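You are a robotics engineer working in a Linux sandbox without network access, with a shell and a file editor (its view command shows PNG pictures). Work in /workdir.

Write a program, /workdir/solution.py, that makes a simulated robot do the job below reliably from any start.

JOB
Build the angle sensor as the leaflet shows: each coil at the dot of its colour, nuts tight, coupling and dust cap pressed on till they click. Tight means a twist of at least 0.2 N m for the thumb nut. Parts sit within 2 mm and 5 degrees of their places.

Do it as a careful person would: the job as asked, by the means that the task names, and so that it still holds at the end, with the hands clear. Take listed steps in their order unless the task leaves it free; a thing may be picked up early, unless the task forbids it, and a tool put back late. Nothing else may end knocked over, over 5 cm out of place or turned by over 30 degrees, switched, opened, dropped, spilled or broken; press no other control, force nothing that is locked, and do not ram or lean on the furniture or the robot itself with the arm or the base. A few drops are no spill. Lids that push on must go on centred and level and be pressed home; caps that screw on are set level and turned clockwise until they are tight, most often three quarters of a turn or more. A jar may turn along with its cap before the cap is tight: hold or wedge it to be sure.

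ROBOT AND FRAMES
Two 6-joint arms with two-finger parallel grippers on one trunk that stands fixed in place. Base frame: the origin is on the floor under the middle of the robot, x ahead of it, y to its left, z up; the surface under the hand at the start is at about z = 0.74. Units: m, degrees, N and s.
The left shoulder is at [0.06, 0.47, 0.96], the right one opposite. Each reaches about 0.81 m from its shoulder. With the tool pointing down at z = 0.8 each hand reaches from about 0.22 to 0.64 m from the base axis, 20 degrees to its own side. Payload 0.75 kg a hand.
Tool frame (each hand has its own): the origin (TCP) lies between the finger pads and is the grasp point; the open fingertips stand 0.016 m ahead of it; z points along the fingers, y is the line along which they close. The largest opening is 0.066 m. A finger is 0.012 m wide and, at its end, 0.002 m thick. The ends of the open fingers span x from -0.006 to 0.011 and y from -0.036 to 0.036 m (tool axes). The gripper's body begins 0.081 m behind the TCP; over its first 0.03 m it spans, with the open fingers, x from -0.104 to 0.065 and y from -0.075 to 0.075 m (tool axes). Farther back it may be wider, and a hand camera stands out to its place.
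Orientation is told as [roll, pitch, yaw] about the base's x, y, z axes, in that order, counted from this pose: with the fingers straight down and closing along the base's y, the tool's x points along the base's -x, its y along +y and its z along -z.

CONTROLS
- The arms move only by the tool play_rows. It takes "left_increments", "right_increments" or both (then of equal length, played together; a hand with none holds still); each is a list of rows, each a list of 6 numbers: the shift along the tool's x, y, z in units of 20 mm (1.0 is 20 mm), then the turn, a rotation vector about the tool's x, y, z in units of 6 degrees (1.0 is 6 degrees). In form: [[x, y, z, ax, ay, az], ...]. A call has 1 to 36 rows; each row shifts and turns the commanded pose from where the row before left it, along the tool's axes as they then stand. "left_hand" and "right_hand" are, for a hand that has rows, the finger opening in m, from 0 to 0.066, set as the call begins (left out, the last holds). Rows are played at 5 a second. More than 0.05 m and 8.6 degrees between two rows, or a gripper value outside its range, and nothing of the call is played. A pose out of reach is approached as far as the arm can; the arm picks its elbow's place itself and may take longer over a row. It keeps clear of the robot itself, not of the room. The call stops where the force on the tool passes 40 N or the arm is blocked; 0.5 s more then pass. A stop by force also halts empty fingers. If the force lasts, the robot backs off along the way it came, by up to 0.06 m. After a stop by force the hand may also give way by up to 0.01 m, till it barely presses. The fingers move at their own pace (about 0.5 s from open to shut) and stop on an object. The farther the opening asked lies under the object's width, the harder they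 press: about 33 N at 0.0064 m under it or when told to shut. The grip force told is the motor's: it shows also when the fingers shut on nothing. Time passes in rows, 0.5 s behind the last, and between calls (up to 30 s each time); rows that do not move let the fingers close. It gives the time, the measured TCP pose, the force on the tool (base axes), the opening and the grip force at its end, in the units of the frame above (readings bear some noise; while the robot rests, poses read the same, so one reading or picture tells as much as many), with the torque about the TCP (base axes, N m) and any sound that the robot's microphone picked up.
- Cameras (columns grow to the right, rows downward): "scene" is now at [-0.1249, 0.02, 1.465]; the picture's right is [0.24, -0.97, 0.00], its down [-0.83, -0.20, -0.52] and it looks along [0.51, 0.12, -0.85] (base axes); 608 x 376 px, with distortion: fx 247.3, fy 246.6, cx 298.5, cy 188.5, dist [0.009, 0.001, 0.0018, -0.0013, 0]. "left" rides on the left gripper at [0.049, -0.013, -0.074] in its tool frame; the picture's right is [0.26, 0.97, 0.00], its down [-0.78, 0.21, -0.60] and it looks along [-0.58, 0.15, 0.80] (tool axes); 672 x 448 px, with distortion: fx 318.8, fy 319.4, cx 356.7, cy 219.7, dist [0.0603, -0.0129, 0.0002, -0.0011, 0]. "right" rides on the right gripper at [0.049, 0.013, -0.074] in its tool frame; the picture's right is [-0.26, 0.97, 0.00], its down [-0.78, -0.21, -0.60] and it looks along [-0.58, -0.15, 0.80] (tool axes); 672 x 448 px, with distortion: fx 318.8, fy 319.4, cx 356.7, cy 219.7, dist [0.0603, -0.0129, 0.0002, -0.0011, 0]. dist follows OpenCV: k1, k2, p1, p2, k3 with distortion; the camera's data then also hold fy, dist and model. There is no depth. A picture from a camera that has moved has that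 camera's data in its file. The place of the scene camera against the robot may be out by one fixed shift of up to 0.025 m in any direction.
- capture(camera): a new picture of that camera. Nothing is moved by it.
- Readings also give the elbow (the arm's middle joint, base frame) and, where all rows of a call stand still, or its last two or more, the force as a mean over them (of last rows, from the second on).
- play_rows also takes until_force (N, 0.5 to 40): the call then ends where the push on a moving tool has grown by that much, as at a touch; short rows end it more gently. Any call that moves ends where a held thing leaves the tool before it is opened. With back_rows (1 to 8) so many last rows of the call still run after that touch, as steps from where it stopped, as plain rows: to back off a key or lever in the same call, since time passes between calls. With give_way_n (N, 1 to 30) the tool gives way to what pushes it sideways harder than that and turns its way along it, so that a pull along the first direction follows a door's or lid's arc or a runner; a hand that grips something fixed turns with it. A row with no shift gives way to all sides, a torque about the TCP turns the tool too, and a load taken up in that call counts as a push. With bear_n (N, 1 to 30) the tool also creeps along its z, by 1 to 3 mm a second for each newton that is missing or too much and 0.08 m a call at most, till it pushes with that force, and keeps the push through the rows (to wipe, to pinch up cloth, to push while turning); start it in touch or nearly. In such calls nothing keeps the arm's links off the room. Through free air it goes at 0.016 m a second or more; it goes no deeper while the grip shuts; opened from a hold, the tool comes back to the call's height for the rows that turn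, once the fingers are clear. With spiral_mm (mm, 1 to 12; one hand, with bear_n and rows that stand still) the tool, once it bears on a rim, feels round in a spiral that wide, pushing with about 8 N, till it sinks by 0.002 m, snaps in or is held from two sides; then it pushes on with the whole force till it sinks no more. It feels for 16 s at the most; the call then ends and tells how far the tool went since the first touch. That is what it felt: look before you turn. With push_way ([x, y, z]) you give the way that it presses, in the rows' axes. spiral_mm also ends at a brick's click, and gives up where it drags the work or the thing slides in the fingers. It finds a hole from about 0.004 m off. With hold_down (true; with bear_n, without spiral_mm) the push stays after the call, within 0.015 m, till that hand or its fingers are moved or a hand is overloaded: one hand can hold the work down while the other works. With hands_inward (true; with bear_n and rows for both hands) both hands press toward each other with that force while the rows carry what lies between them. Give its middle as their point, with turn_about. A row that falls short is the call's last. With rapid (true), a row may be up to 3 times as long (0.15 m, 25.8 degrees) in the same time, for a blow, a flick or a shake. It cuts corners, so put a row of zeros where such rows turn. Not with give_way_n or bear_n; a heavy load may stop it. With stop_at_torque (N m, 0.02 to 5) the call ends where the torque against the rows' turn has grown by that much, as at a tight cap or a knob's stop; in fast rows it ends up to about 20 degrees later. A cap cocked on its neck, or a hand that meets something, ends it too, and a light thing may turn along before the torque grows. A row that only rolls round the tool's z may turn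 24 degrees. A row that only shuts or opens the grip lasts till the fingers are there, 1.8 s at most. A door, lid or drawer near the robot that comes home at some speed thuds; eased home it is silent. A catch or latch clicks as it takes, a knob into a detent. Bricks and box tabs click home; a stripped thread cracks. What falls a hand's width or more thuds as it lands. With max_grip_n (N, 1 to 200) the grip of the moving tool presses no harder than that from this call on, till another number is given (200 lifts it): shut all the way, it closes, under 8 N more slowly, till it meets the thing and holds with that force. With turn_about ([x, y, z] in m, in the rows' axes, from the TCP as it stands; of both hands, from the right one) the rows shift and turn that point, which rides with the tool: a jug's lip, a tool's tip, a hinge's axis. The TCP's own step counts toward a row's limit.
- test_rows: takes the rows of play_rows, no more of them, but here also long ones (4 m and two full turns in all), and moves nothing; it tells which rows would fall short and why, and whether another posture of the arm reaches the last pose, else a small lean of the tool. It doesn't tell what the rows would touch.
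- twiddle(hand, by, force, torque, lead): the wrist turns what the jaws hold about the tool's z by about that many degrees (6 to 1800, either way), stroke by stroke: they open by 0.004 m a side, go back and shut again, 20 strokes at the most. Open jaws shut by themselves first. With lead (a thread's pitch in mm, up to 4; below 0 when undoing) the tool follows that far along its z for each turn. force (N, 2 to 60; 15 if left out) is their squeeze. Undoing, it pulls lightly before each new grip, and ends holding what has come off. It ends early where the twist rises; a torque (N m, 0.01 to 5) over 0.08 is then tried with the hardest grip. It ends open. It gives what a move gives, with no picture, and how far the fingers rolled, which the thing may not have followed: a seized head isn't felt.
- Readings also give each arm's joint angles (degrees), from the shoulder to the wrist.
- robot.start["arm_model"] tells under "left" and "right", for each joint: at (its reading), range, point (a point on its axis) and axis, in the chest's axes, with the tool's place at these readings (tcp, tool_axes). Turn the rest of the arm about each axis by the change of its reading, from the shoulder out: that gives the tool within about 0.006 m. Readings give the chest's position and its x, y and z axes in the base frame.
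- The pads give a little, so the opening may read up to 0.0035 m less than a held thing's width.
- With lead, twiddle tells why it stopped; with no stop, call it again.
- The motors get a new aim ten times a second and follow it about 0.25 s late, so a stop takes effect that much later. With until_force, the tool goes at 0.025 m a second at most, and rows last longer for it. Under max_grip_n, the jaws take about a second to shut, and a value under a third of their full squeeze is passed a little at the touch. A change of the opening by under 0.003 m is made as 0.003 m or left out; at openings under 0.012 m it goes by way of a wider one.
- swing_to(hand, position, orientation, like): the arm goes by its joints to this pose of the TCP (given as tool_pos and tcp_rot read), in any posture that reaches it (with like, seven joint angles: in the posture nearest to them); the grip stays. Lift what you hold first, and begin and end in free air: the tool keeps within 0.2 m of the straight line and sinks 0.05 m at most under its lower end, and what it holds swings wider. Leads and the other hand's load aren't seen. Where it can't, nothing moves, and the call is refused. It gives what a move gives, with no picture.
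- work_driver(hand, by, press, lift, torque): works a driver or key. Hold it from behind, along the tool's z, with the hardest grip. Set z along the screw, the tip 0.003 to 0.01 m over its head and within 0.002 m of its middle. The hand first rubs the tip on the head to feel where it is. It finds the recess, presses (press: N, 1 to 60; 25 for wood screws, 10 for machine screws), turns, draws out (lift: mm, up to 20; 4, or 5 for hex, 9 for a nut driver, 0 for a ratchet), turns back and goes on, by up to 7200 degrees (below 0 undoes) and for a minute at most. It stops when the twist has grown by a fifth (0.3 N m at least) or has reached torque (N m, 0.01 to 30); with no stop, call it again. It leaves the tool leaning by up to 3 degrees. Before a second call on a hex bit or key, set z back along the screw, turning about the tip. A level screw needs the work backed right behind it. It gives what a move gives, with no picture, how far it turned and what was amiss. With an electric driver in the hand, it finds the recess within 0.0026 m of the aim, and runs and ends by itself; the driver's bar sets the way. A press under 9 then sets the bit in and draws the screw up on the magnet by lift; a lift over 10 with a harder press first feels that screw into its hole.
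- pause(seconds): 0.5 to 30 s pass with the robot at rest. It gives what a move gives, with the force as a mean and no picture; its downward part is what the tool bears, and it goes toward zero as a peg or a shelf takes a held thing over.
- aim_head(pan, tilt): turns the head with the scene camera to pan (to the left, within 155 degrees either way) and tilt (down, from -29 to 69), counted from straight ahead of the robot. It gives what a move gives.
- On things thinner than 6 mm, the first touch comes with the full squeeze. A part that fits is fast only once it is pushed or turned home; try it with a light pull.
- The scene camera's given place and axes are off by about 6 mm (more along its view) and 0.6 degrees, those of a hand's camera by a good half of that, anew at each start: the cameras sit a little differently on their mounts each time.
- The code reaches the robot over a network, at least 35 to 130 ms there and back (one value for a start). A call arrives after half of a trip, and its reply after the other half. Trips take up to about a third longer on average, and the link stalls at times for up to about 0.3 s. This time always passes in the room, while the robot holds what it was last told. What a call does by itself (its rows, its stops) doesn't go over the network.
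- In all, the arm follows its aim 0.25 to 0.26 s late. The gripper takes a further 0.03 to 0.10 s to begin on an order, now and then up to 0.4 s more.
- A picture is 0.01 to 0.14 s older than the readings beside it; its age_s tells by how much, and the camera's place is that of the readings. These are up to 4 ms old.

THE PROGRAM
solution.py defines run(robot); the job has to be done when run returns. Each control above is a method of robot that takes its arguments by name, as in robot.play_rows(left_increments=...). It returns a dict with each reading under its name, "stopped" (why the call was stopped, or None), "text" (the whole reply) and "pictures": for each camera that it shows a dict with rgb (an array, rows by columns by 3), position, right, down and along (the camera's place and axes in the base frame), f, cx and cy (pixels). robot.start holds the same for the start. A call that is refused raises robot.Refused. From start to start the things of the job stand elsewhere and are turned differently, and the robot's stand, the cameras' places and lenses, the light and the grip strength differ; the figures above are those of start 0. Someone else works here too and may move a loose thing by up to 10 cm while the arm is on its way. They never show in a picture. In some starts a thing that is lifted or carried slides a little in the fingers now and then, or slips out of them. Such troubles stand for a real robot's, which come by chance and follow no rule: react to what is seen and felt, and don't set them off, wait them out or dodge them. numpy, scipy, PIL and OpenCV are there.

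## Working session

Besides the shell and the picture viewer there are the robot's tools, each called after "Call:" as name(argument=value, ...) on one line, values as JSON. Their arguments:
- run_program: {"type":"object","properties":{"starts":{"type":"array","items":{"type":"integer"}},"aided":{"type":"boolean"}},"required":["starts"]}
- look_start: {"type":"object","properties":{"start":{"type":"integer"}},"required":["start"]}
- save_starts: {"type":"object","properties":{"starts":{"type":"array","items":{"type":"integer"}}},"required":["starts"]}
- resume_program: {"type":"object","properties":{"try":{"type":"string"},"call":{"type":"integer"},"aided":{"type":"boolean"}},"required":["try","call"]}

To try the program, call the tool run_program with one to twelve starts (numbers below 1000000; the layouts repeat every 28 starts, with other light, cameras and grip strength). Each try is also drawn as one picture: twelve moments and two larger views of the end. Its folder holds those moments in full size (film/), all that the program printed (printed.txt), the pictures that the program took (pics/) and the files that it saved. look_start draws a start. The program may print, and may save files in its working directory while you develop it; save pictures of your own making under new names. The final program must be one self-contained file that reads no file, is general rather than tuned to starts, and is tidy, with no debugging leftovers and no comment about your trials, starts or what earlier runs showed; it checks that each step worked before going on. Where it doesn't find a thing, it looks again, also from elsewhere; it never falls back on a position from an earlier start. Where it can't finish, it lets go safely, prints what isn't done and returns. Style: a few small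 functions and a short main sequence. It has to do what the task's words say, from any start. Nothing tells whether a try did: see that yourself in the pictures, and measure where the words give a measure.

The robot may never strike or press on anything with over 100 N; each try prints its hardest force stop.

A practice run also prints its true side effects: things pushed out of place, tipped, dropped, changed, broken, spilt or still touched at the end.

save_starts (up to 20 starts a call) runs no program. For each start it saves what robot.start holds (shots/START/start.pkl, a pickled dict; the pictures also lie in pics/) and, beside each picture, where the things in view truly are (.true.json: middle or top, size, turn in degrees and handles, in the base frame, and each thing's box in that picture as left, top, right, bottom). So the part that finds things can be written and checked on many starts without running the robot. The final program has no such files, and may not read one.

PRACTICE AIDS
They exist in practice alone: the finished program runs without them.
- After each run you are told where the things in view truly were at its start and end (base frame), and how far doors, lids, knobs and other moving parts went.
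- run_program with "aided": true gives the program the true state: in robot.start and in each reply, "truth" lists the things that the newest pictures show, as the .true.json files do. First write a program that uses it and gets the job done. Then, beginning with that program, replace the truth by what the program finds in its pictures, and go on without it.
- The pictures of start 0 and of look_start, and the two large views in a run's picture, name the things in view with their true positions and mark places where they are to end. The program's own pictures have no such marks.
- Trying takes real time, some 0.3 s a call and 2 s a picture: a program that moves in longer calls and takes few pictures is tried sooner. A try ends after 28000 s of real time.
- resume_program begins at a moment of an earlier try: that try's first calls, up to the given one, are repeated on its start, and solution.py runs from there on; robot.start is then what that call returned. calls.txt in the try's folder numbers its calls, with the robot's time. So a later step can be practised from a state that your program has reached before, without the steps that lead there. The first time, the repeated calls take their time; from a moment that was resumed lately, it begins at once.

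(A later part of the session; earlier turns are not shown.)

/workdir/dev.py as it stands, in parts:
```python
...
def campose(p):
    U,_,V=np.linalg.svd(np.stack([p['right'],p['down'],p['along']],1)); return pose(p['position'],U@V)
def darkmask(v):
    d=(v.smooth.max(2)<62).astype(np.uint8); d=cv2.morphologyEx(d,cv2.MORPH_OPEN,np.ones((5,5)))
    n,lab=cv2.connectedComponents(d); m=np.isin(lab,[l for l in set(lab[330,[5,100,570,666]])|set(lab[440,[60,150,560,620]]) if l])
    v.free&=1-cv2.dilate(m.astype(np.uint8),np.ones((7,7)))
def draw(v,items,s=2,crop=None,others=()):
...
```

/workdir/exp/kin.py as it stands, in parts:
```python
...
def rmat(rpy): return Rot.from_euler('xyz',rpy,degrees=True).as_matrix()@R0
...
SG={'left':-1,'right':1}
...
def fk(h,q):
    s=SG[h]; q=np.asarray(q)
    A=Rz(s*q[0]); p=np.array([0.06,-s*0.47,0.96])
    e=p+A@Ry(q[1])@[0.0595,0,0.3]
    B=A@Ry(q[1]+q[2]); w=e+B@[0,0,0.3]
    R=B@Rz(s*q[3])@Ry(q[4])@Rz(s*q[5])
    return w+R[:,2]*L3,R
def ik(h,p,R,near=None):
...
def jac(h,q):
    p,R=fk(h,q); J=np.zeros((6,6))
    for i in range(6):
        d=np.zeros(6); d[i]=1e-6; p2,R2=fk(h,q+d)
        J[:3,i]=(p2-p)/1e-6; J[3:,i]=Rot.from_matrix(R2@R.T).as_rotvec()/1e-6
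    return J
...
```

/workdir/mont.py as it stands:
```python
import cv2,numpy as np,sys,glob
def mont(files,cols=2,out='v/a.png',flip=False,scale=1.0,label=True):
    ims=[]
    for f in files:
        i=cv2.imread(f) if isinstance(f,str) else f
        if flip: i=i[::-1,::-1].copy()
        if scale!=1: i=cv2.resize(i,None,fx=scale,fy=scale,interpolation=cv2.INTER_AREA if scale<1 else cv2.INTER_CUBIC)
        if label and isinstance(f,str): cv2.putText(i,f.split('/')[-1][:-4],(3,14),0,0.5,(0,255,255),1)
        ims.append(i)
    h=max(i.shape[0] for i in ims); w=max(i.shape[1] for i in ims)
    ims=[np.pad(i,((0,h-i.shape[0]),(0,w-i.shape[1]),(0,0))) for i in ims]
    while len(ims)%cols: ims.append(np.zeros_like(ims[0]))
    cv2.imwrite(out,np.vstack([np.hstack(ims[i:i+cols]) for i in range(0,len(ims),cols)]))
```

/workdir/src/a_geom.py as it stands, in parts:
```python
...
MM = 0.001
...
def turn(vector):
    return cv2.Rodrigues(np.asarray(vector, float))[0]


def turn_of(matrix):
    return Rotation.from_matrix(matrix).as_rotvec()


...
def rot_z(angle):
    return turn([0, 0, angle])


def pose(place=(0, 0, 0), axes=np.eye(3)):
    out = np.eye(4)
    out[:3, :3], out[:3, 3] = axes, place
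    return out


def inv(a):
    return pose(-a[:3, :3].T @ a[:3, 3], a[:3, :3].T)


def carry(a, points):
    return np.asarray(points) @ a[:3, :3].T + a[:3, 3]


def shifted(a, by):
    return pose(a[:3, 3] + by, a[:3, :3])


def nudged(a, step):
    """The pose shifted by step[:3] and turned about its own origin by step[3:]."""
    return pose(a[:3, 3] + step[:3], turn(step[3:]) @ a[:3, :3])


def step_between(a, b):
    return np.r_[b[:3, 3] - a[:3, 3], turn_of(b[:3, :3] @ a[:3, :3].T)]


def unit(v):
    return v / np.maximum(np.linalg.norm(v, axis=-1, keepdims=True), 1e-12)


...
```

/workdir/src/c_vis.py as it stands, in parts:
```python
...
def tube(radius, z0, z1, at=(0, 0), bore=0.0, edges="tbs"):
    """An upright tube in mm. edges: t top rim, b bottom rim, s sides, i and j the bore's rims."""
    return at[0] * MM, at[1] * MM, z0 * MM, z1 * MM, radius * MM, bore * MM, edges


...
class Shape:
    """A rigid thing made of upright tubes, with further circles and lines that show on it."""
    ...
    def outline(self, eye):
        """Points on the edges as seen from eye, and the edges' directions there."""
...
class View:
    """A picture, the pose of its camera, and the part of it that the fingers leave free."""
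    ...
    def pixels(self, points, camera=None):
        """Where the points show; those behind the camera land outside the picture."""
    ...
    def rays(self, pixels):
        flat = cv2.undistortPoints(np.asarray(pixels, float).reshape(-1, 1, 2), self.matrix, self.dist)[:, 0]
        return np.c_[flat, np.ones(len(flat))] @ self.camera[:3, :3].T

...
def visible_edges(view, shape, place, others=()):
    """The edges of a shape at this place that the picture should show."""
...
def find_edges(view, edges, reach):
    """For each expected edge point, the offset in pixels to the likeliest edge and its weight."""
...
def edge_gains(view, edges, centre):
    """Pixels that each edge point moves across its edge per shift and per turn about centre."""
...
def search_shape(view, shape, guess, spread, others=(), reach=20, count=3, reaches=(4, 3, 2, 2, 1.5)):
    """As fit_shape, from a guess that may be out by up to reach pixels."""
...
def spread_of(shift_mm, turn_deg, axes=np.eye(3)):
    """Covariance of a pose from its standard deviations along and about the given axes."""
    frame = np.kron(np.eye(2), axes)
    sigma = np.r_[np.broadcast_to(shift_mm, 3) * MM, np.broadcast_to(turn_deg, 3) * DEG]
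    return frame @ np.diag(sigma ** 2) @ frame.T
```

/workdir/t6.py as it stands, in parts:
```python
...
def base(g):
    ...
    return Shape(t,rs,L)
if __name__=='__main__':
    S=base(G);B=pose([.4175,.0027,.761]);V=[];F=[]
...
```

View /workdir/v/a.png

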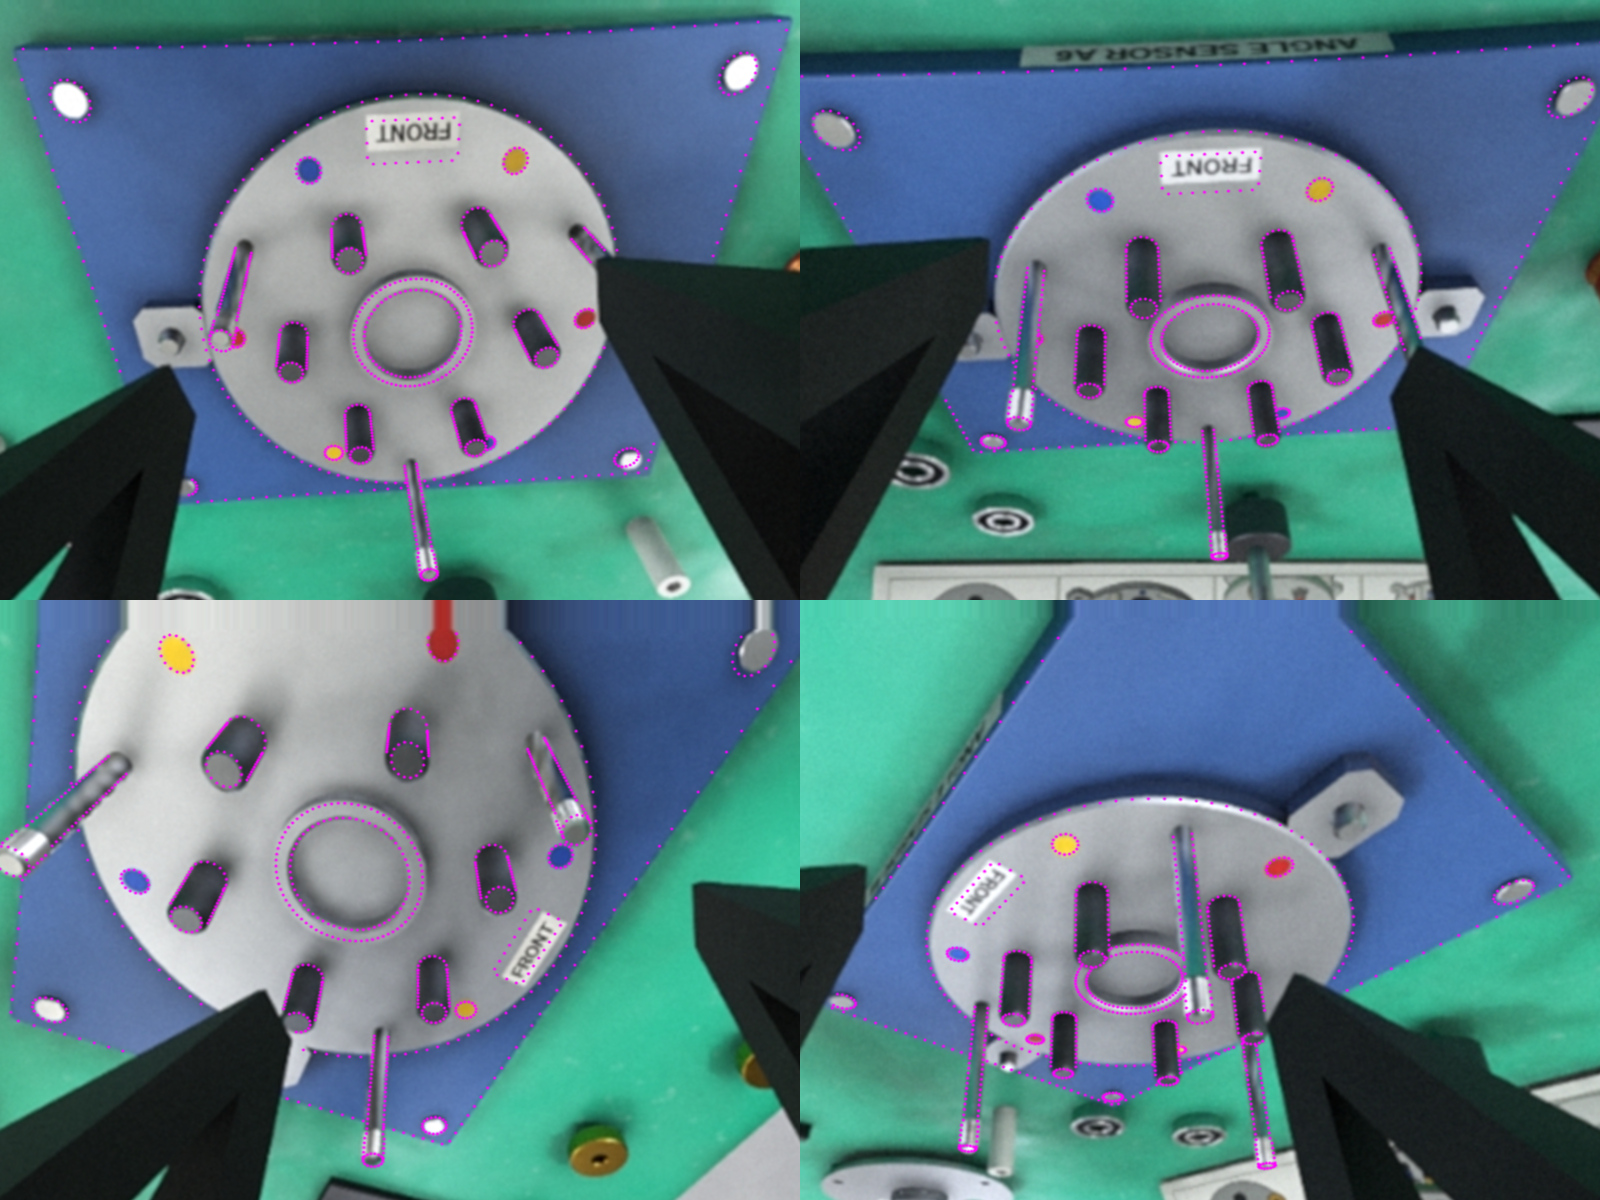

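```bash
cd /workdir; cat >> dev.py <<'EOF'
def refine(fn,G,obs,free,spread=None,reaches=(4,3,2,1.5,1.5),gs=2.0,shared=False):
    """obs: list of [view,pose,others]; refines the geometry G[free] with each pose free (prior: spread)."""
    G=dict(G);n=len(free);prior=np.linalg.inv(spread_of(20,10) if spread is None else spread);G0=dict(G);P0=[o[1].copy() for o in obs]
    for reach in reaches:
        S=fn(G);D=[]
        for k in free:
            g=dict(G);g[k]+=1e-4;D.append(fn(g))
        rows=[]
        for o in obs:
            v,T=o[:2];e=visible_edges(v,S,T,o[2] if len(o)>2 else ())
            off,w=find_edges(v,e,reach);eye=carry(inv(T),v.camera[:3,3]);J=edge_gains(v,e,T[:3,3])
            p0=S.outline(eye)[0];Jg=[]
            for d in D:
                p1=d.outline(eye)[0]
                Jg.append((((p1-p0)[e.index]@T[:3,:3].T)*J[:,:3]).sum(1)/1e-4 if len(p1)==len(p0) else 0*off)
            rows.append((np.c_[np.array(Jg).T,J],off,w))
        x=np.zeros((len(obs),n+6))
        for it in range(3):
            H=np.eye(n)/gs**2;b=np.array([G0[k]-G[k] for k in free])/gs**2;st=[]
            for (J,off,w),xi,o,p0 in zip(rows,x,obs,P0):
                t=w/(1+((off-J@xi)/(0.45*reach))**2)**2;A=J.T@(t[:,None]*J);c=J.T@(t*off);A[n:,n:]+=prior;c[n:]-=prior@step_between(p0,o[1])
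                K=np.linalg.inv(A[n:,n:]);H+=A[:n,:n]-A[:n,n:]@K@A[n:,:n];b+=c[:n]-A[:n,n:]@K@c[n:];st.append((K,A,c))
            g=np.linalg.solve(H,b)
            x=np.array([np.r_[g,K@(c[n:]-A[n:,:n]@g)] for K,A,c in st])
        for k,d in zip(free,g): G[k]+=d
        for o,xi in zip(obs,x): o[1]=nudged(o[1],xi[n:])
    sd=np.sqrt(np.diag(np.linalg.inv(H)))
    print(', '.join('%s=%.2f'%(k,G[k])+('(%.1f)'%s if s>0.1 else '') for k,s in zip(free,sd)))
    return G
EOF
cat > t7.py <<'EOF'
from t6 import *
cams=pickle.load(open('cams7.pkl','rb'));B=pose([.4175,.0027,.761]);obs=[]
for l,c in zip(log,cams):
    v=View(l['pic'],c);darkmask(v);obs.append([v,B.copy()])
G.update(lx0=-66,lx1=-56,sh=3.5,R=69,Hr=57.2,br=4.6)
free=[k for k in G if k not in('Rr','tz','dz')]
for i in range(2): G=refine(base,G,obs,free)
S=base(G)
cams=[B@inv(o[1])@o[0].camera for o in obs];pickle.dump(cams,open('cams7b.pkl','wb'))
mont([draw(obs[i][0],[(S,obs[i][1])],s=3,crop=(900,700)) for i in(22,8,17,10)],2)
EOF
python3 t7.py
```

```text
Rd=59.99, rd=3.26, Rc=40.00, rc=4.75, hc=22.03(2.0), rct=3.53, Hc=24.84, rr=2.77, Hr=57.35, rrt=3.00, hr=47.57(1.9), bx=69.94, by=93.02, bz=-5.74, br=4.32, kx=81.38, ky=104.62, kz=-8.52, R=69.20, so=20.85, si=17.09, sh=5.53, lx0=-65.53, lx1=-56.29, ly=13.14
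Rd=59.99, rd=3.26, Rc=40.01, rc=4.75, hc=22.04(2.0), rct=3.53, Hc=24.85, rr=2.77, Hr=57.37, rrt=3.01, hr=47.19(2.0), bx=69.94, by=93.03, bz=-5.74, br=4.32, kx=81.38, ky=104.63, kz=-8.52, R=69.21, so=20.91, si=17.13, sh=5.68, lx0=-65.54, lx1=-56.30, ly=13.14
```

View /workdir/v/a.png

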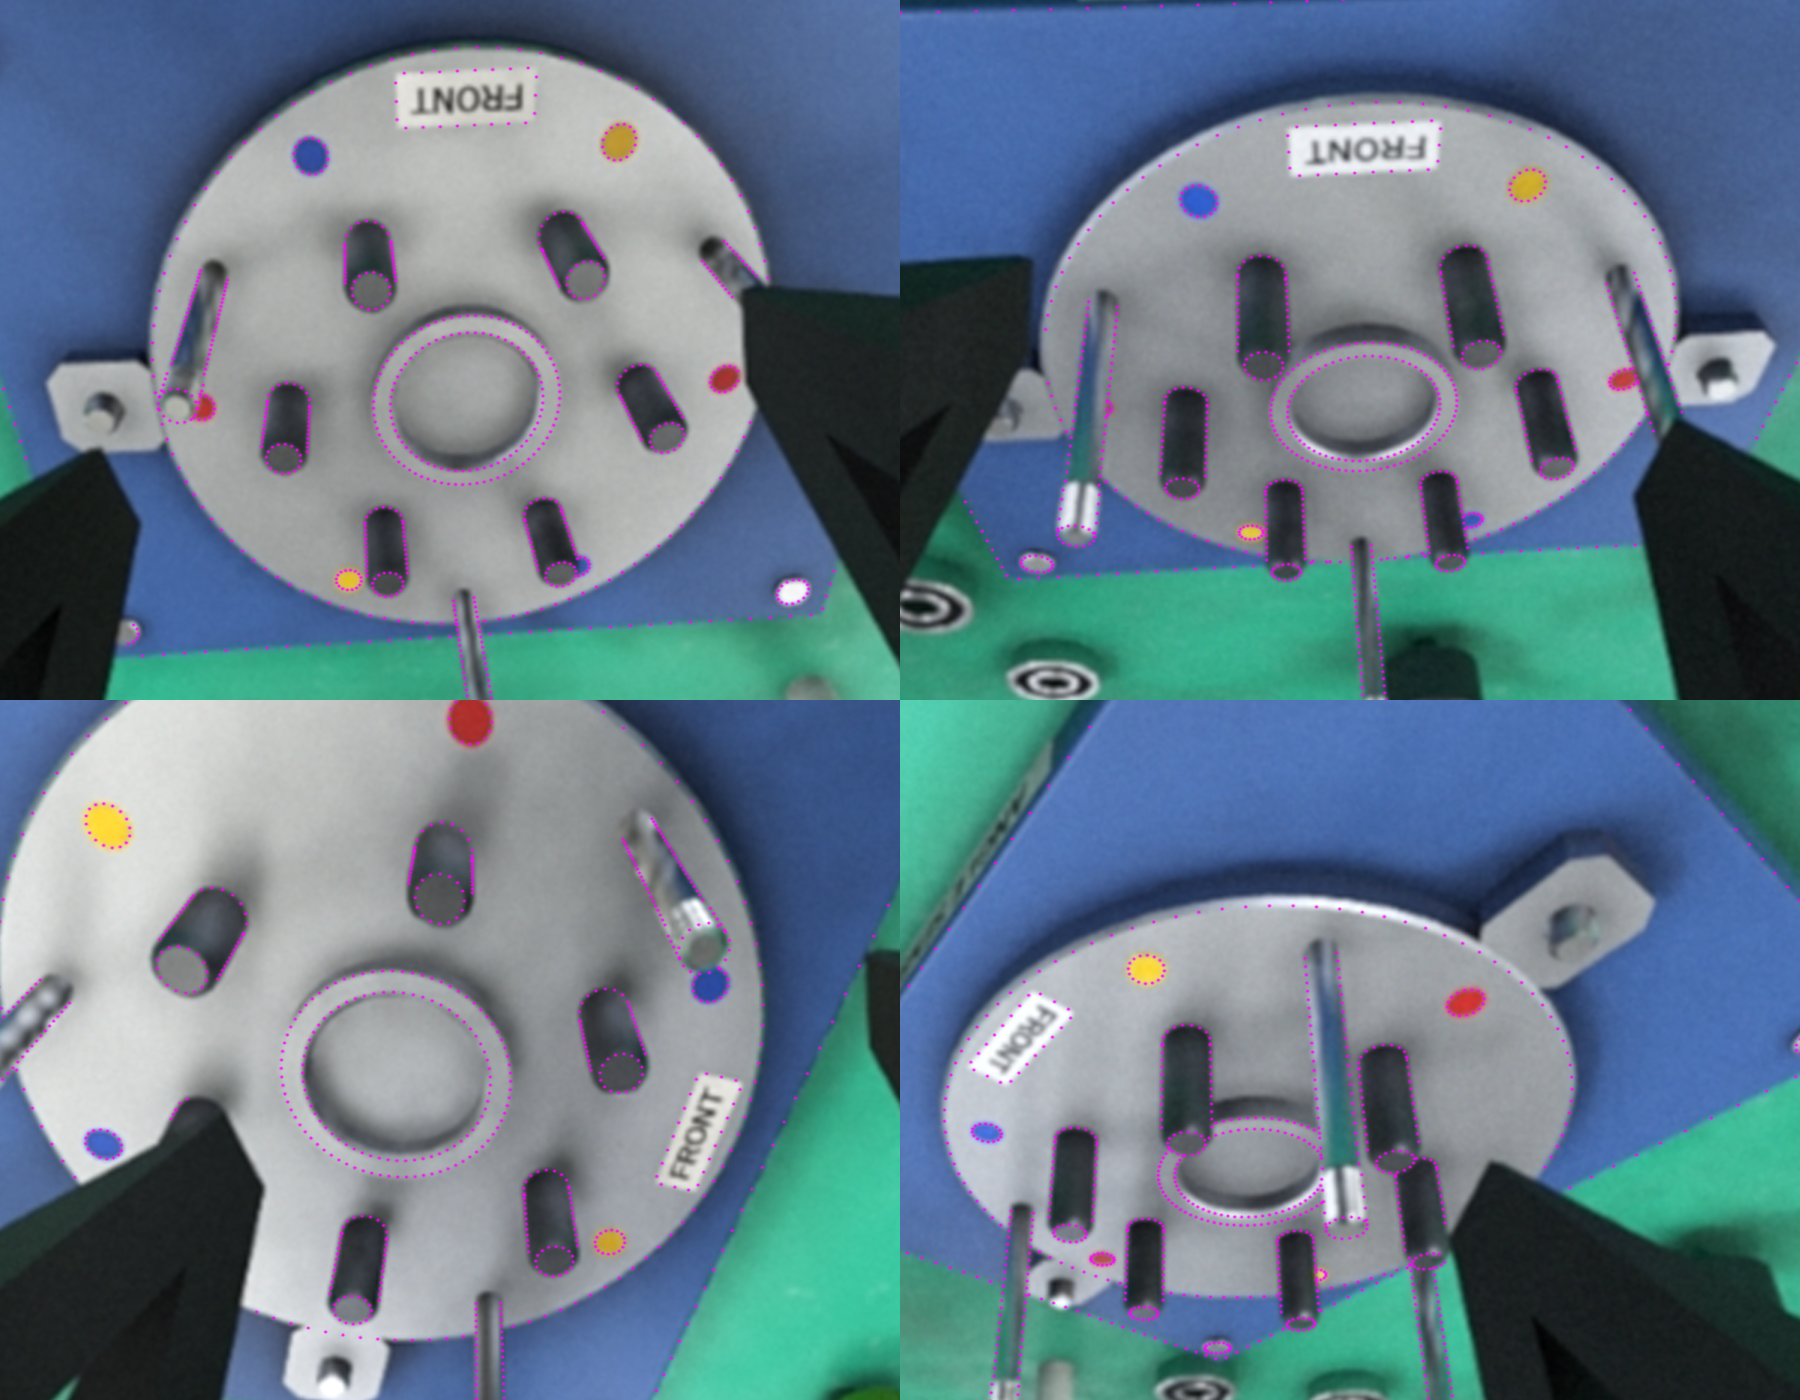

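```bash
cd /workdir; cat > t8.py <<'EOF'
from dev import *
sys.path.insert(0,'exp')
from kin import fk,ik,rmat,jac,SG
from scipy.optimize import least_squares
log=[l for l in pickle.load(open('runs/007_start0/log.pkl','rb')) if l['tag']=='base']
cams=pickle.load(open('cams7b.pkl','rb'));B=pose([.4175,.0027,.761])
D=[]
for l,c in zip(log,cams):
    h=l['h'];T=pose(l['r'][h+'_tool_pos'],rmat(l['r'][h+'_tcp_rot']));q=ik(h,T[:3,3],T[:3,:3]);D.append((h,q,inv(T)@campose(l['pic']),inv(B)@c))
for h in SG:
    M=np.array([d[2] for d in D if d[0]==h]);print(h,(M.mean(0)[:3]).round(4).tolist(),M.std(0).max())
def grav(h,q):
    # lever arms for gravity at joints 2,3,4,5
    J=jac(h,q);p,R=fk(h,q);c=-R[:,2]*0.12
    Jc=J[:3]+np.cross(J[3:].T,c).T
    return -Jc[2]
for mode in (0,1,2):
  def res(x,show=False):
    o=[];Bt=pose([x[0],x[1],0.76],rot_z(x[2]))
    for h,q,M,C in D:
        y=x[3:].reshape(2,-1)[(SG[h]+1)//2]
        dq=y[:6]+(y[12:18]*grav(h,q) if mode>=1 else 0)
        T=pose(*fk(h,q+dq))@pose(y[6:9],turn(y[9:12]))@M
        if mode>=2: T=shifted(T,y[18:21])
        e=step_between(T,Bt@C)*np.r_[[1000]*3,[57.3]*3];o.append(e)
    o=np.array(o)
    if show: print('rms',o[:16].std(0),o[16:].std(0)); return o
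    y=x[3:].reshape(2,-1)
    return np.r_[(o/[.5,.5,.5,.15,.15,.15]).ravel(),(y/np.r_[[.05]*6,[.003]*3,[.007]*3,[.1]*6,[.005]*3]).ravel()]
  s=least_squares(res,np.r_[.4175,.0027,0,np.zeros(42)]);print('mode',mode,s.x[:3]*[1000,1000,57.3]);print(s.x[3:].reshape(2,-1)*np.r_[[57.3]*6,[1000]*3,[57.3]*3,[57.3]*6,[1000]*3]);o=res(s.x,True)
  if mode==1: print(o)
EOF
python3 t8.py
```

```text
left [[0.2563, -0.7751, -0.5776, 0.0482], [0.9666, 0.2061, 0.1523, -0.0129], [0.001, -0.5973, 0.802, -0.0732]] 0.0007373311857812971
right [[-0.2557, -0.7764, -0.5761, 0.0483], [0.9668, -0.2051, -0.1527, 0.0125], [0.0005, -0.596, 0.803, -0.0744]] 0.0008726423852641335
mode 0 [418.71   0.44  -0.22]
[[ 0.12 -0.22  0.29 -0.17 -0.07  1.2  -0.22 -0.29  0.85 -0.03  0.27 -0.02  0.    0.    0.    0.    0.   -0.    0.   -0.    0.  ]
 [-1.16 -0.28  0.4   2.75  0.5   4.31  0.38 -0.47  1.28 -0.29  0.21  0.08  0.    0.    0.    0.    0.    0.    0.    0.    0.  ]]
rms [0.23 0.19 0.23 0.06 0.04 0.04] [0.15 0.13 0.16 0.04 0.06 0.02]
mode 1 [418.54   0.74  -0.19]
[[ 0.12 -0.45  0.31 -0.17 -0.08  1.22 -0.13 -0.33  0.93 -0.04  0.26 -0.02 -0.    0.36  0.18  0.63 -0.6  -0.   -0.   -0.    0.  ]
 [-1.13 -0.28  0.2   2.76  0.49  4.31  0.4  -0.49  1.25 -0.28  0.22  0.08 -0.    0.06  0.51 -1.82  2.8   0.    0.    0.    0.  ]]
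rms [0.23 0.19 0.22 0.05 0.04 0.04] [0.15 0.12 0.13 0.03 0.04 0.03]
[[-0.    0.1  -0.45 -0.08 -0.07 -0.04]
 [-0.59 -0.04 -0.15  0.05 -0.1   0.08]
 [-0.06  0.18 -0.22 -0.07  0.06 -0.05]
 [-0.24 -0.28  0.08  0.04  0.03  0.02]
 [ 0.16 -0.21  0.03  0.1  -0.    0.05]
 [ 0.1  -0.31  0.34  0.09  0.01  0.06]
 [-0.07  0.16 -0.03  0.   -0.02 -0.03]
 [ 0.35 -0.07  0.32  0.05  0.06  0.  ]
 [-0.13  0.07 -0.02  0.02 -0.04  0.01]
 [ 0.04  0.22  0.06 -0.03  0.02 -0.05]
 [-0.04 -0.11 -0.05 -0.02  0.02 -0.02]
 [-0.16 -0.1   0.32  0.06 -0.    0.05]
 [ 0.06  0.32 -0.32 -0.01 -0.02  0.03]
 [ 0.12 -0.01 -0.07 -0.03  0.07 -0.05]
 [ 0.48  0.33  0.13 -0.03  0.01 -0.06]
 [-0.02 -0.08  0.18  0.03  0.02 -0.01]
 [ 0.11  0.05 -0.02 -0.05  0.02  0.01]
 [-0.2   0.12 -0.11 -0.01 -0.09  0.  ]
 [ 0.06 -0.14  0.02  0.05  0.03  0.03]
 [ 0.09 -0.07 -0.14 -0.04  0.04  0.02]
 [ 0.16  0.13  0.02  0.    0.06  0.03]
 [-0.22 -0.09  0.1   0.03 -0.03 -0.08]
 [-0.07  0.11  0.24  0.01  0.01 -0.01]
 [-0.08  0.1  -0.16  0.   -0.02 -0.01]
 [ 0.03 -0.14 -0.12  0.04 -0.05  0.02]
 [-0.18  0.12  0.26 -0.02  0.05 -0.01]
 [-0.04 -0.01  0.08 -0.   -0.03  0.01]
 [ 0.02  0.05  0.05 -0.01  0.02  0.03]
 [ 0.06 -0.24  0.01  0.08 -0.03  0.04]
 [ 0.26 -0.24  0.01  0.06  0.02  0.03]
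 [-0.22  0.02 -0.18  0.01  0.   -0.04]
 [ 0.2   0.07 -0.08 -0.03 -0.02 -0.01]]
mode 2 [418.22   0.62  -0.19]
[[ 0.16 -0.18  0.27 -0.16 -0.12  1.25 -0.22 -0.39  1.34 -0.06  0.23 -0.02  0.    0.08  0.05  1.33 -0.2  -0.   -0.23  0.55  1.19]
 [-1.06 -0.28  0.24  2.76  0.5   4.37  0.39 -0.42  1.19 -0.26  0.22  0.09  0.    0.07  0.34 -1.93  2.76 -0.    0.23 -0.55 -0.12]]
rms [0.21 0.19 0.22 0.05 0.05 0.04] [0.16 0.12 0.12 0.03 0.04 0.03]
```

```bash
cd /workdir; cat > t9.py <<'EOF'
from dev import *
sys.path.insert(0,'exp')
from kin import rmat
log=[l for l in pickle.load(open('runs/007_start0/log.pkl','rb')) if l['tag']=='finger']
print([l['r'][l['h']+'_width'] for l in log])
g=[(255*(l['pic']['rgb'][...,::-1]/255.)**0.5).astype(np.uint8) for l in log]
mont([g[5],g[1],g[4],g[11],g[7],g[10]],3)
for s in range(8):
    d=pickle.load(open(f'shots/{s}/start.pkl','rb'))
    for h in('left','right'):
        m=d['arm_model'][h];T=pose(np.array(m['tcp'])+[0,0,.96],np.array(m['tool_axes']).T);M=inv(T)@campose(d['pictures'][h])
        v=View(d['pictures'][h],M);darkmask(v);m=(v.free==0)[5:-5,5:-5];yy,xx=np.nonzero(m[100:300,200:336]);y2,x2=np.nonzero(m[100:300,336:500])
        print(h,M[:3,3]*1000,Rotation.from_matrix(M[:3,:3]).as_euler('zyx',degrees=True),xx.max(),yy.min(),x2.min(),y2.min(),end='   ')
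    print()
EOF
python3 t9.py
```

```text
[0.0451, 0.0299, 0.02, 0.0121, 0.0, 0.066, 0.0451, 0.0299, 0.02, 0.0121, 0.0, 0.066]
left [ 48.17 -13.04 -73.13] [ 71.75 -35.2  -10.7 ] 50 17 112 73   right [ 48.08  12.67 -74.32] [108.26 -35.21  10.86] 61 75 122 20   
left [ 48.2  -12.83 -73.28] [ 71.72 -35.25 -10.85] 36 11 101 69   right [ 48.11  12.35 -74.27] [108.26 -35.23  10.72] 61 74 131 15   
left [ 48.14 -12.95 -73.24] [ 71.57 -35.21 -10.89] 52 33 106 85   right [ 48.14  12.53 -74.39] [108.1  -35.28  10.67] 69 83 128 28   
left [ 48.11 -13.04 -73.33] [ 71.72 -35.17 -10.76] 59 13 99 71   right [ 48.3   12.68 -74.15] [108.23 -35.19  10.77] 55 74 123 17   
left [ 48.12 -12.83 -73.37] [ 71.67 -35.14 -10.84] 26 0 112 60   right [ 48.36  12.39 -74.22] [108.19 -35.18  10.73] 52 79 111 25   
left [ 48.13 -13.09 -73.29] [ 71.8  -35.23 -10.79] 37 32 99 87   right [ 48.16  12.44 -74.52] [108.33 -35.19  10.76] 60 74 120 19   
left [ 48.1  -13.   -73.27] [ 71.89 -35.16 -10.64] 52 19 100 72   right [ 48.15  12.44 -74.3 ] [108.38 -35.12  10.88] 66 78 114 28   
left [ 48.15 -12.99 -73.26] [ 71.71 -35.29 -10.74] 45 19 110 74   right [ 48.17  12.33 -74.33] [108.26 -35.3   10.84] 64 61 121 4   
```

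View /workdir/v/a.png

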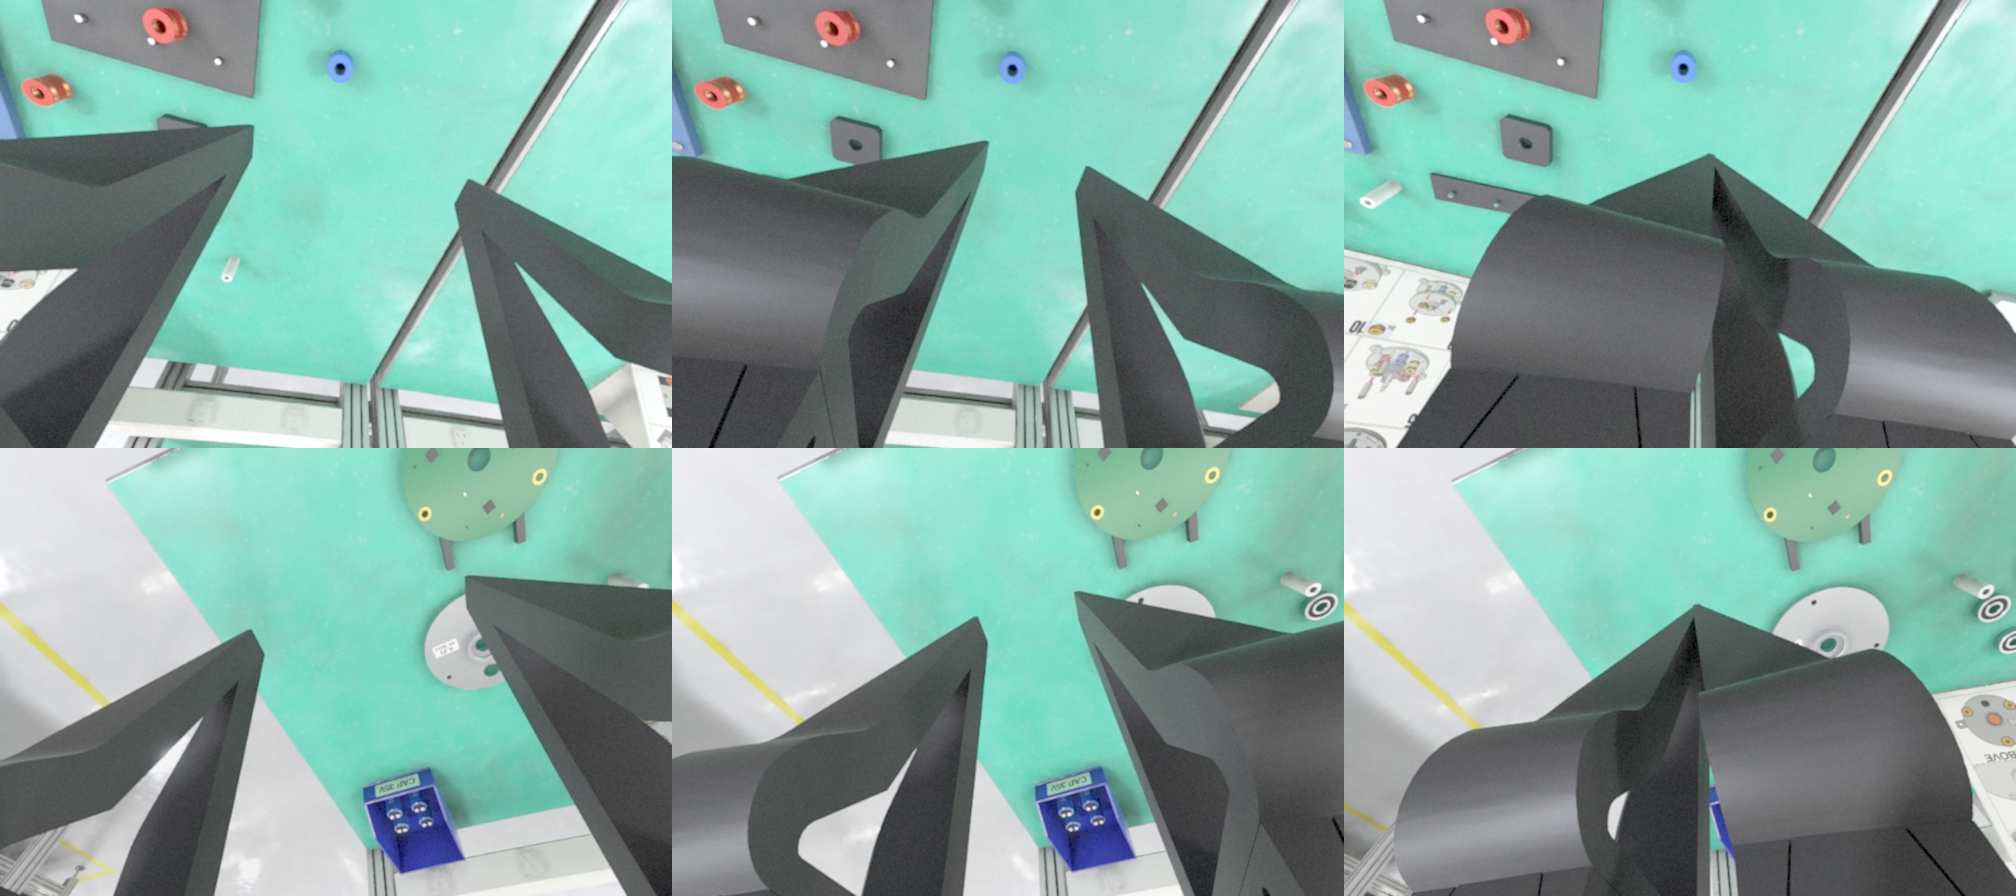

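```bash
cd /workdir; cat > t10.py <<'EOF'
from dev import *
sys.path.insert(0,'exp')
from kin import rmat
log=[l for l in pickle.load(open('runs/007_start0/log.pkl','rb')) if l['tag']=='finger']
l=log[5];h='left';M=inv(pose(l['r'][h+'_tool_pos'],rmat(l['r'][h+'_tcp_rot'])))@campose(l['pic'])
v=View(l['pic'],M)
def ony(px,y):
    r=v.rays([px])[0];return (M[:3,3]+r*(y-M[1,3])/r[1])*1000
for px in[(252,126),(252,155),(96,447),(225,173),(100,187),(5,405)]: print(px,ony(px,-.033))
for px in[(469,180),(455,205),(513,447),(483,231),(515,262),(590,338),(600,447)]: print(px,ony(px,.033))
for px in[(404,192),(414,167),(430,447),(608,395),(590,370),(660,390),(640,320),(600,285),(520,280)]: print(px,ony(px,.015))
def tri(obs):
    A=[];b=[]
    for px,dy in obs:
        r=unit(v.rays([px])[0]);P=np.eye(3)-np.outer(r,r);A.append(P);b.append(P@(M[:3,3]-[0,dy,0]))
    return np.linalg.lstsq(np.vstack(A),np.concatenate(b),rcond=None)[0]*1000
print(tri([((252,126),-.033),((315,142),-.015),((367,154),0)]),tri([((469,180),.033),((414,167),.015)]),tri([((455,205),.033),((404,192),.015)]))
print('knuckle',tri([((224,208),-.015),((379,240),0)]),tri([((25,163),-.015),((195,196),0)]),tri([((148,370),-.015),((355,390),0)]))
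EOF
python3 t10.py
```

```text
(252, 126) [  8.31 -33.    15.93]
(252, 155) [ -2.03 -33.    18.35]
(96, 447) [ -9.33 -33.   -55.8 ]
(225, 173) [  5.74 -33.    -7.24]
(100, 187) [ 25.22 -33.   -45.28]
(5, 405) [ 13.3  -33.   -60.35]
(469, 180) [ 9.6  33.   12.83]
(455, 205) [-0.05 33.   13.04]
(513, 447) [-12.06  33.   -49.48]
(483, 231) [ 5.41 33.   -7.08]
(515, 262) [  9.36  33.   -22.6 ]
(590, 338) [ 14.3   33.   -43.88]
(600, 447) [  6.02  33.   -55.19]
(404, 192) [ 0.98 15.   12.  ]
(414, 167) [ 9.75 15.   12.31]
(430, 447) [ -9.24  15.   -52.23]
(608, 395) [ 25.95  15.   -59.79]
(590, 370) [ 25.74  15.   -57.56]
(660, 390) [ 30.    15.   -61.21]
(640, 320) [ 32.29  15.   -56.85]
(600, 285) [ 31.57  15.   -52.57]
(520, 280) [ 23.87  15.   -45.13]
[ 9.43  0.39 13.62] [ 9.23  0.4  13.57] [-0.93  1.01 15.04]
knuckle [ 28.58  -5.26 -48.9 ] [ 25.82 -24.54 -44.54] [ 22.82  -6.19 -61.02]
```

```bash
cd /workdir; cat > t11.py <<'EOF'
from dev import *
sys.path.insert(0,'exp')
from kin import rmat
log=[l for l in pickle.load(open('runs/007_start0/log.pkl','rb')) if l['tag']=='finger']
G=dict(xa=-1.5,ya=0.3,za=15,xa1=-8,ya1=0,xb=9,yb=0.3,zb=13.5,xc=9,yc=2,zc=14,xc1=18,yc1=12)
def fingers(g,w):
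    L=[]
    for s in(1,-1):
        P=lambda x,y,z:np.array([x,s*(y+w*500),z])*MM
        a=P(g['xa'],g['ya'],g['za']);b=P(g['xb'],g['yb'],g['zb']);c=P(g['xc'],g['yc'],g['zc'])
        a1=P(g['xa1'],g['ya1'],-40);c1=P(g['xc1'],g['yc1'],-15)
        L+=[(a,(a+a1)/2),((a+a1)/2,a1),(a,(a+b)/2),((a+b)/2,b),(c,(c+c1)/2),((c+c1)/2,c1)]
    return Shape([tube(1,200,201,edges='')],[],L)
if __name__=='__main__':
  obs=[]
  for s in range(30):
    d=pickle.load(open(f'shots/{s}/start.pkl','rb'))
    for h in('left','right'):
        m=d['arm_model'][h];T=pose(np.array(m['tcp'])+[0,0,.96],np.array(m['tool_axes']).T);M=inv(T)@campose(d['pictures'][h])
        obs.append([View(d['pictures'][h],M),pose(),h])
  for h in('left','right'):
    Ms=[o[0].camera for o in obs if o[2]==h];M=pose(np.mean([m[:3,3] for m in Ms],0),Rotation.from_matrix([m[:3,:3] for m in Ms]).mean().as_matrix())
    print(h,M[:3,3]*1000,np.round(turn_of(M[:3,:3]),5).tolist())
    for o in obs:
        if o[2]==h:o[0].camera=M
  sp=spread_of(2,0.4)
  for it in range(3):
    S=fingers(G,.066);O=[]
    for v,T,h in obs:
        f=search_shape(v,S,pose(),sp,reach=30,reaches=(12,8,6,4,3,2,1.5));O.append([v,f.pose,f.score])
    print(np.round([o[2] for o in O],2))
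    O=[o[:2] for o in O if o[2]>np.median([o[2] for o in O])*0.8]
    m=np.array([step_between(pose(),o[1]) for o in O])*np.r_[[1000]*3,[57.3]*3];print(m.mean(0),m.std(0))
    import dev
    from scipy.optimize import least_squares
    pts=[]
    for v,T in O:
        e=visible_edges(v,S,T);off,w=find_edges(v,e,3);pts.append((v,e.index,e.pixels+off[:,None]*e.normals,e.normals,np.sqrt(w),edge_gains(v,e,np.zeros(3))))
    K=list(G);sg=np.sqrt(np.diag(sp))
    def res(x):
        S2=fingers(dict(zip(K,x)),.066);o=[]
        P=S2.points if len(S2.points)==len(S.points) else None
        for (v,idx,px,n,w,J),(v,T) in zip(pts,O):
            r=((px-v.pixels(carry(T,P[idx])))*n).sum(1);t0=step_between(pose(),T);w=w/np.sqrt(1+(r/3)**2)
            A=np.vstack([J*w[:,None],np.diag(1/sg)]);b=np.r_[r*w,-t0/sg];o.append(b-A@np.linalg.lstsq(A,b,rcond=None)[0])
        return np.concatenate(o+[(x-[G[k] for k in K])/2])
    x=np.array([G[k] for k in K],float);r0=res(x);J=np.array([(res(x+1e-4*e)-r0)/1e-4 for e in np.eye(len(K))]).T;x-=np.linalg.lstsq(J,r0,rcond=None)[0]
    G=dict(zip(K,x));print({k:round(float(v),2) for k,v in G.items()})
  S=fingers(G,.066);ims=[]
  for i in(0,1,8,15):
    v=obs[i][0];f=search_shape(v,S,pose(),sp,reach=30,reaches=(12,8,6,4,3,2,1.5));ims.append(draw(v,[(S,f.pose)],s=2)[150:650,250:1150])
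  mont(ims,2)
EOF
python3 t11.py
```

```text
left [ 48.12 -12.95 -73.21] [-0.54368, -0.4186, 1.26467]
right [ 48.22  12.48 -74.34] [-0.44807, -0.58251, 1.75967]
[0.51 0.37 0.49 0.43 0.25 0.5  0.47 0.45 0.49 0.26 0.47 0.53 0.28 0.35 0.48 0.44 0.22 0.51 0.28 0.47 0.31 0.25 0.37 0.27 0.5  0.31 0.5  0.48 0.45 0.36 0.27 0.26 0.24 0.4  0.42 0.26 0.47 0.32 0.16
 0.28 0.26 0.25 0.35 0.38 0.23 0.28 0.33 0.3  0.45 0.5  0.37 0.41 0.39 0.24 0.3  0.52 0.46 0.37 0.47 0.53]
[-1.09 -0.52  0.95  0.07 -0.12  0.03] [2.51 2.17 2.03 0.61 0.1  0.21]
{'xa': 0.3, 'ya': -0.27, 'za': 13.34, 'xa1': -13.49, 'ya1': 2.64, 'xb': 9.31, 'yb': 0.65, 'zb': 15.71, 'xc': 10.25, 'yc': -0.74, 'zc': 13.43, 'xc1': 17.37, 'yc1': 15.5}
[0.73 0.73 0.74 0.7  0.73 0.69 0.76 0.67 0.45 0.76 0.75 0.74 0.5  0.55 0.73 0.72 0.49 0.72 0.68 0.72 0.5  0.74 0.63 0.75 0.72 0.55 0.7  0.73 0.74 0.49 0.64 0.7  0.51 0.77 0.67 0.71 0.76 0.73 0.5
 0.7  0.7  0.73 0.71 0.74 0.49 0.72 0.5  0.47 0.74 0.74 0.7  0.71 0.63 0.64 0.66 0.74 0.77 0.75 0.69 0.72]
[-2.14 -0.53  1.76  0.09  0.37 -0.01] [2.29 2.11 2.48 0.55 0.12 0.29]
{'xa': 1.41, 'ya': -1.04, 'za': 13.13, 'xa1': -15.49, 'ya1': 3.23, 'xb': 9.9, 'yb': -0.7, 'zb': 14.02, 'xc': 12.15, 'yc': -3.63, 'zc': 12.25, 'xc1': 15.15, 'yc1': 24.24}
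[0.71 0.72 0.72 0.51 0.7  0.67 0.75 0.73 0.47 0.73 0.7  0.72 0.67 0.71 0.74 0.74 0.72 0.67 0.66 0.75 0.51 0.73 0.69 0.73 0.71 0.77 0.68 0.69 0.74 0.76 0.76 0.71 0.71 0.77 0.66 0.72 0.76 0.74 0.53
 0.7  0.71 0.73 0.7  0.73 0.81 0.74 0.63 0.72 0.7  0.72 0.72 0.7  0.74 0.72 0.83 0.73 0.73 0.73 0.73 0.75]
[-2.01 -0.5   0.48  0.04  0.13  0.03] [2.37 2.1  2.58 0.26 0.14 0.18]
{'xa': 2.73, 'ya': -1.76, 'za': 12.03, 'xa1': -14.53, 'ya1': 2.71, 'xb': 10.03, 'yb': -1.38, 'zb': 12.96, 'xc': 13.62, 'yc': -5.26, 'zc': 10.74, 'xc1': 14.36, 'yc1': 27.04}
```

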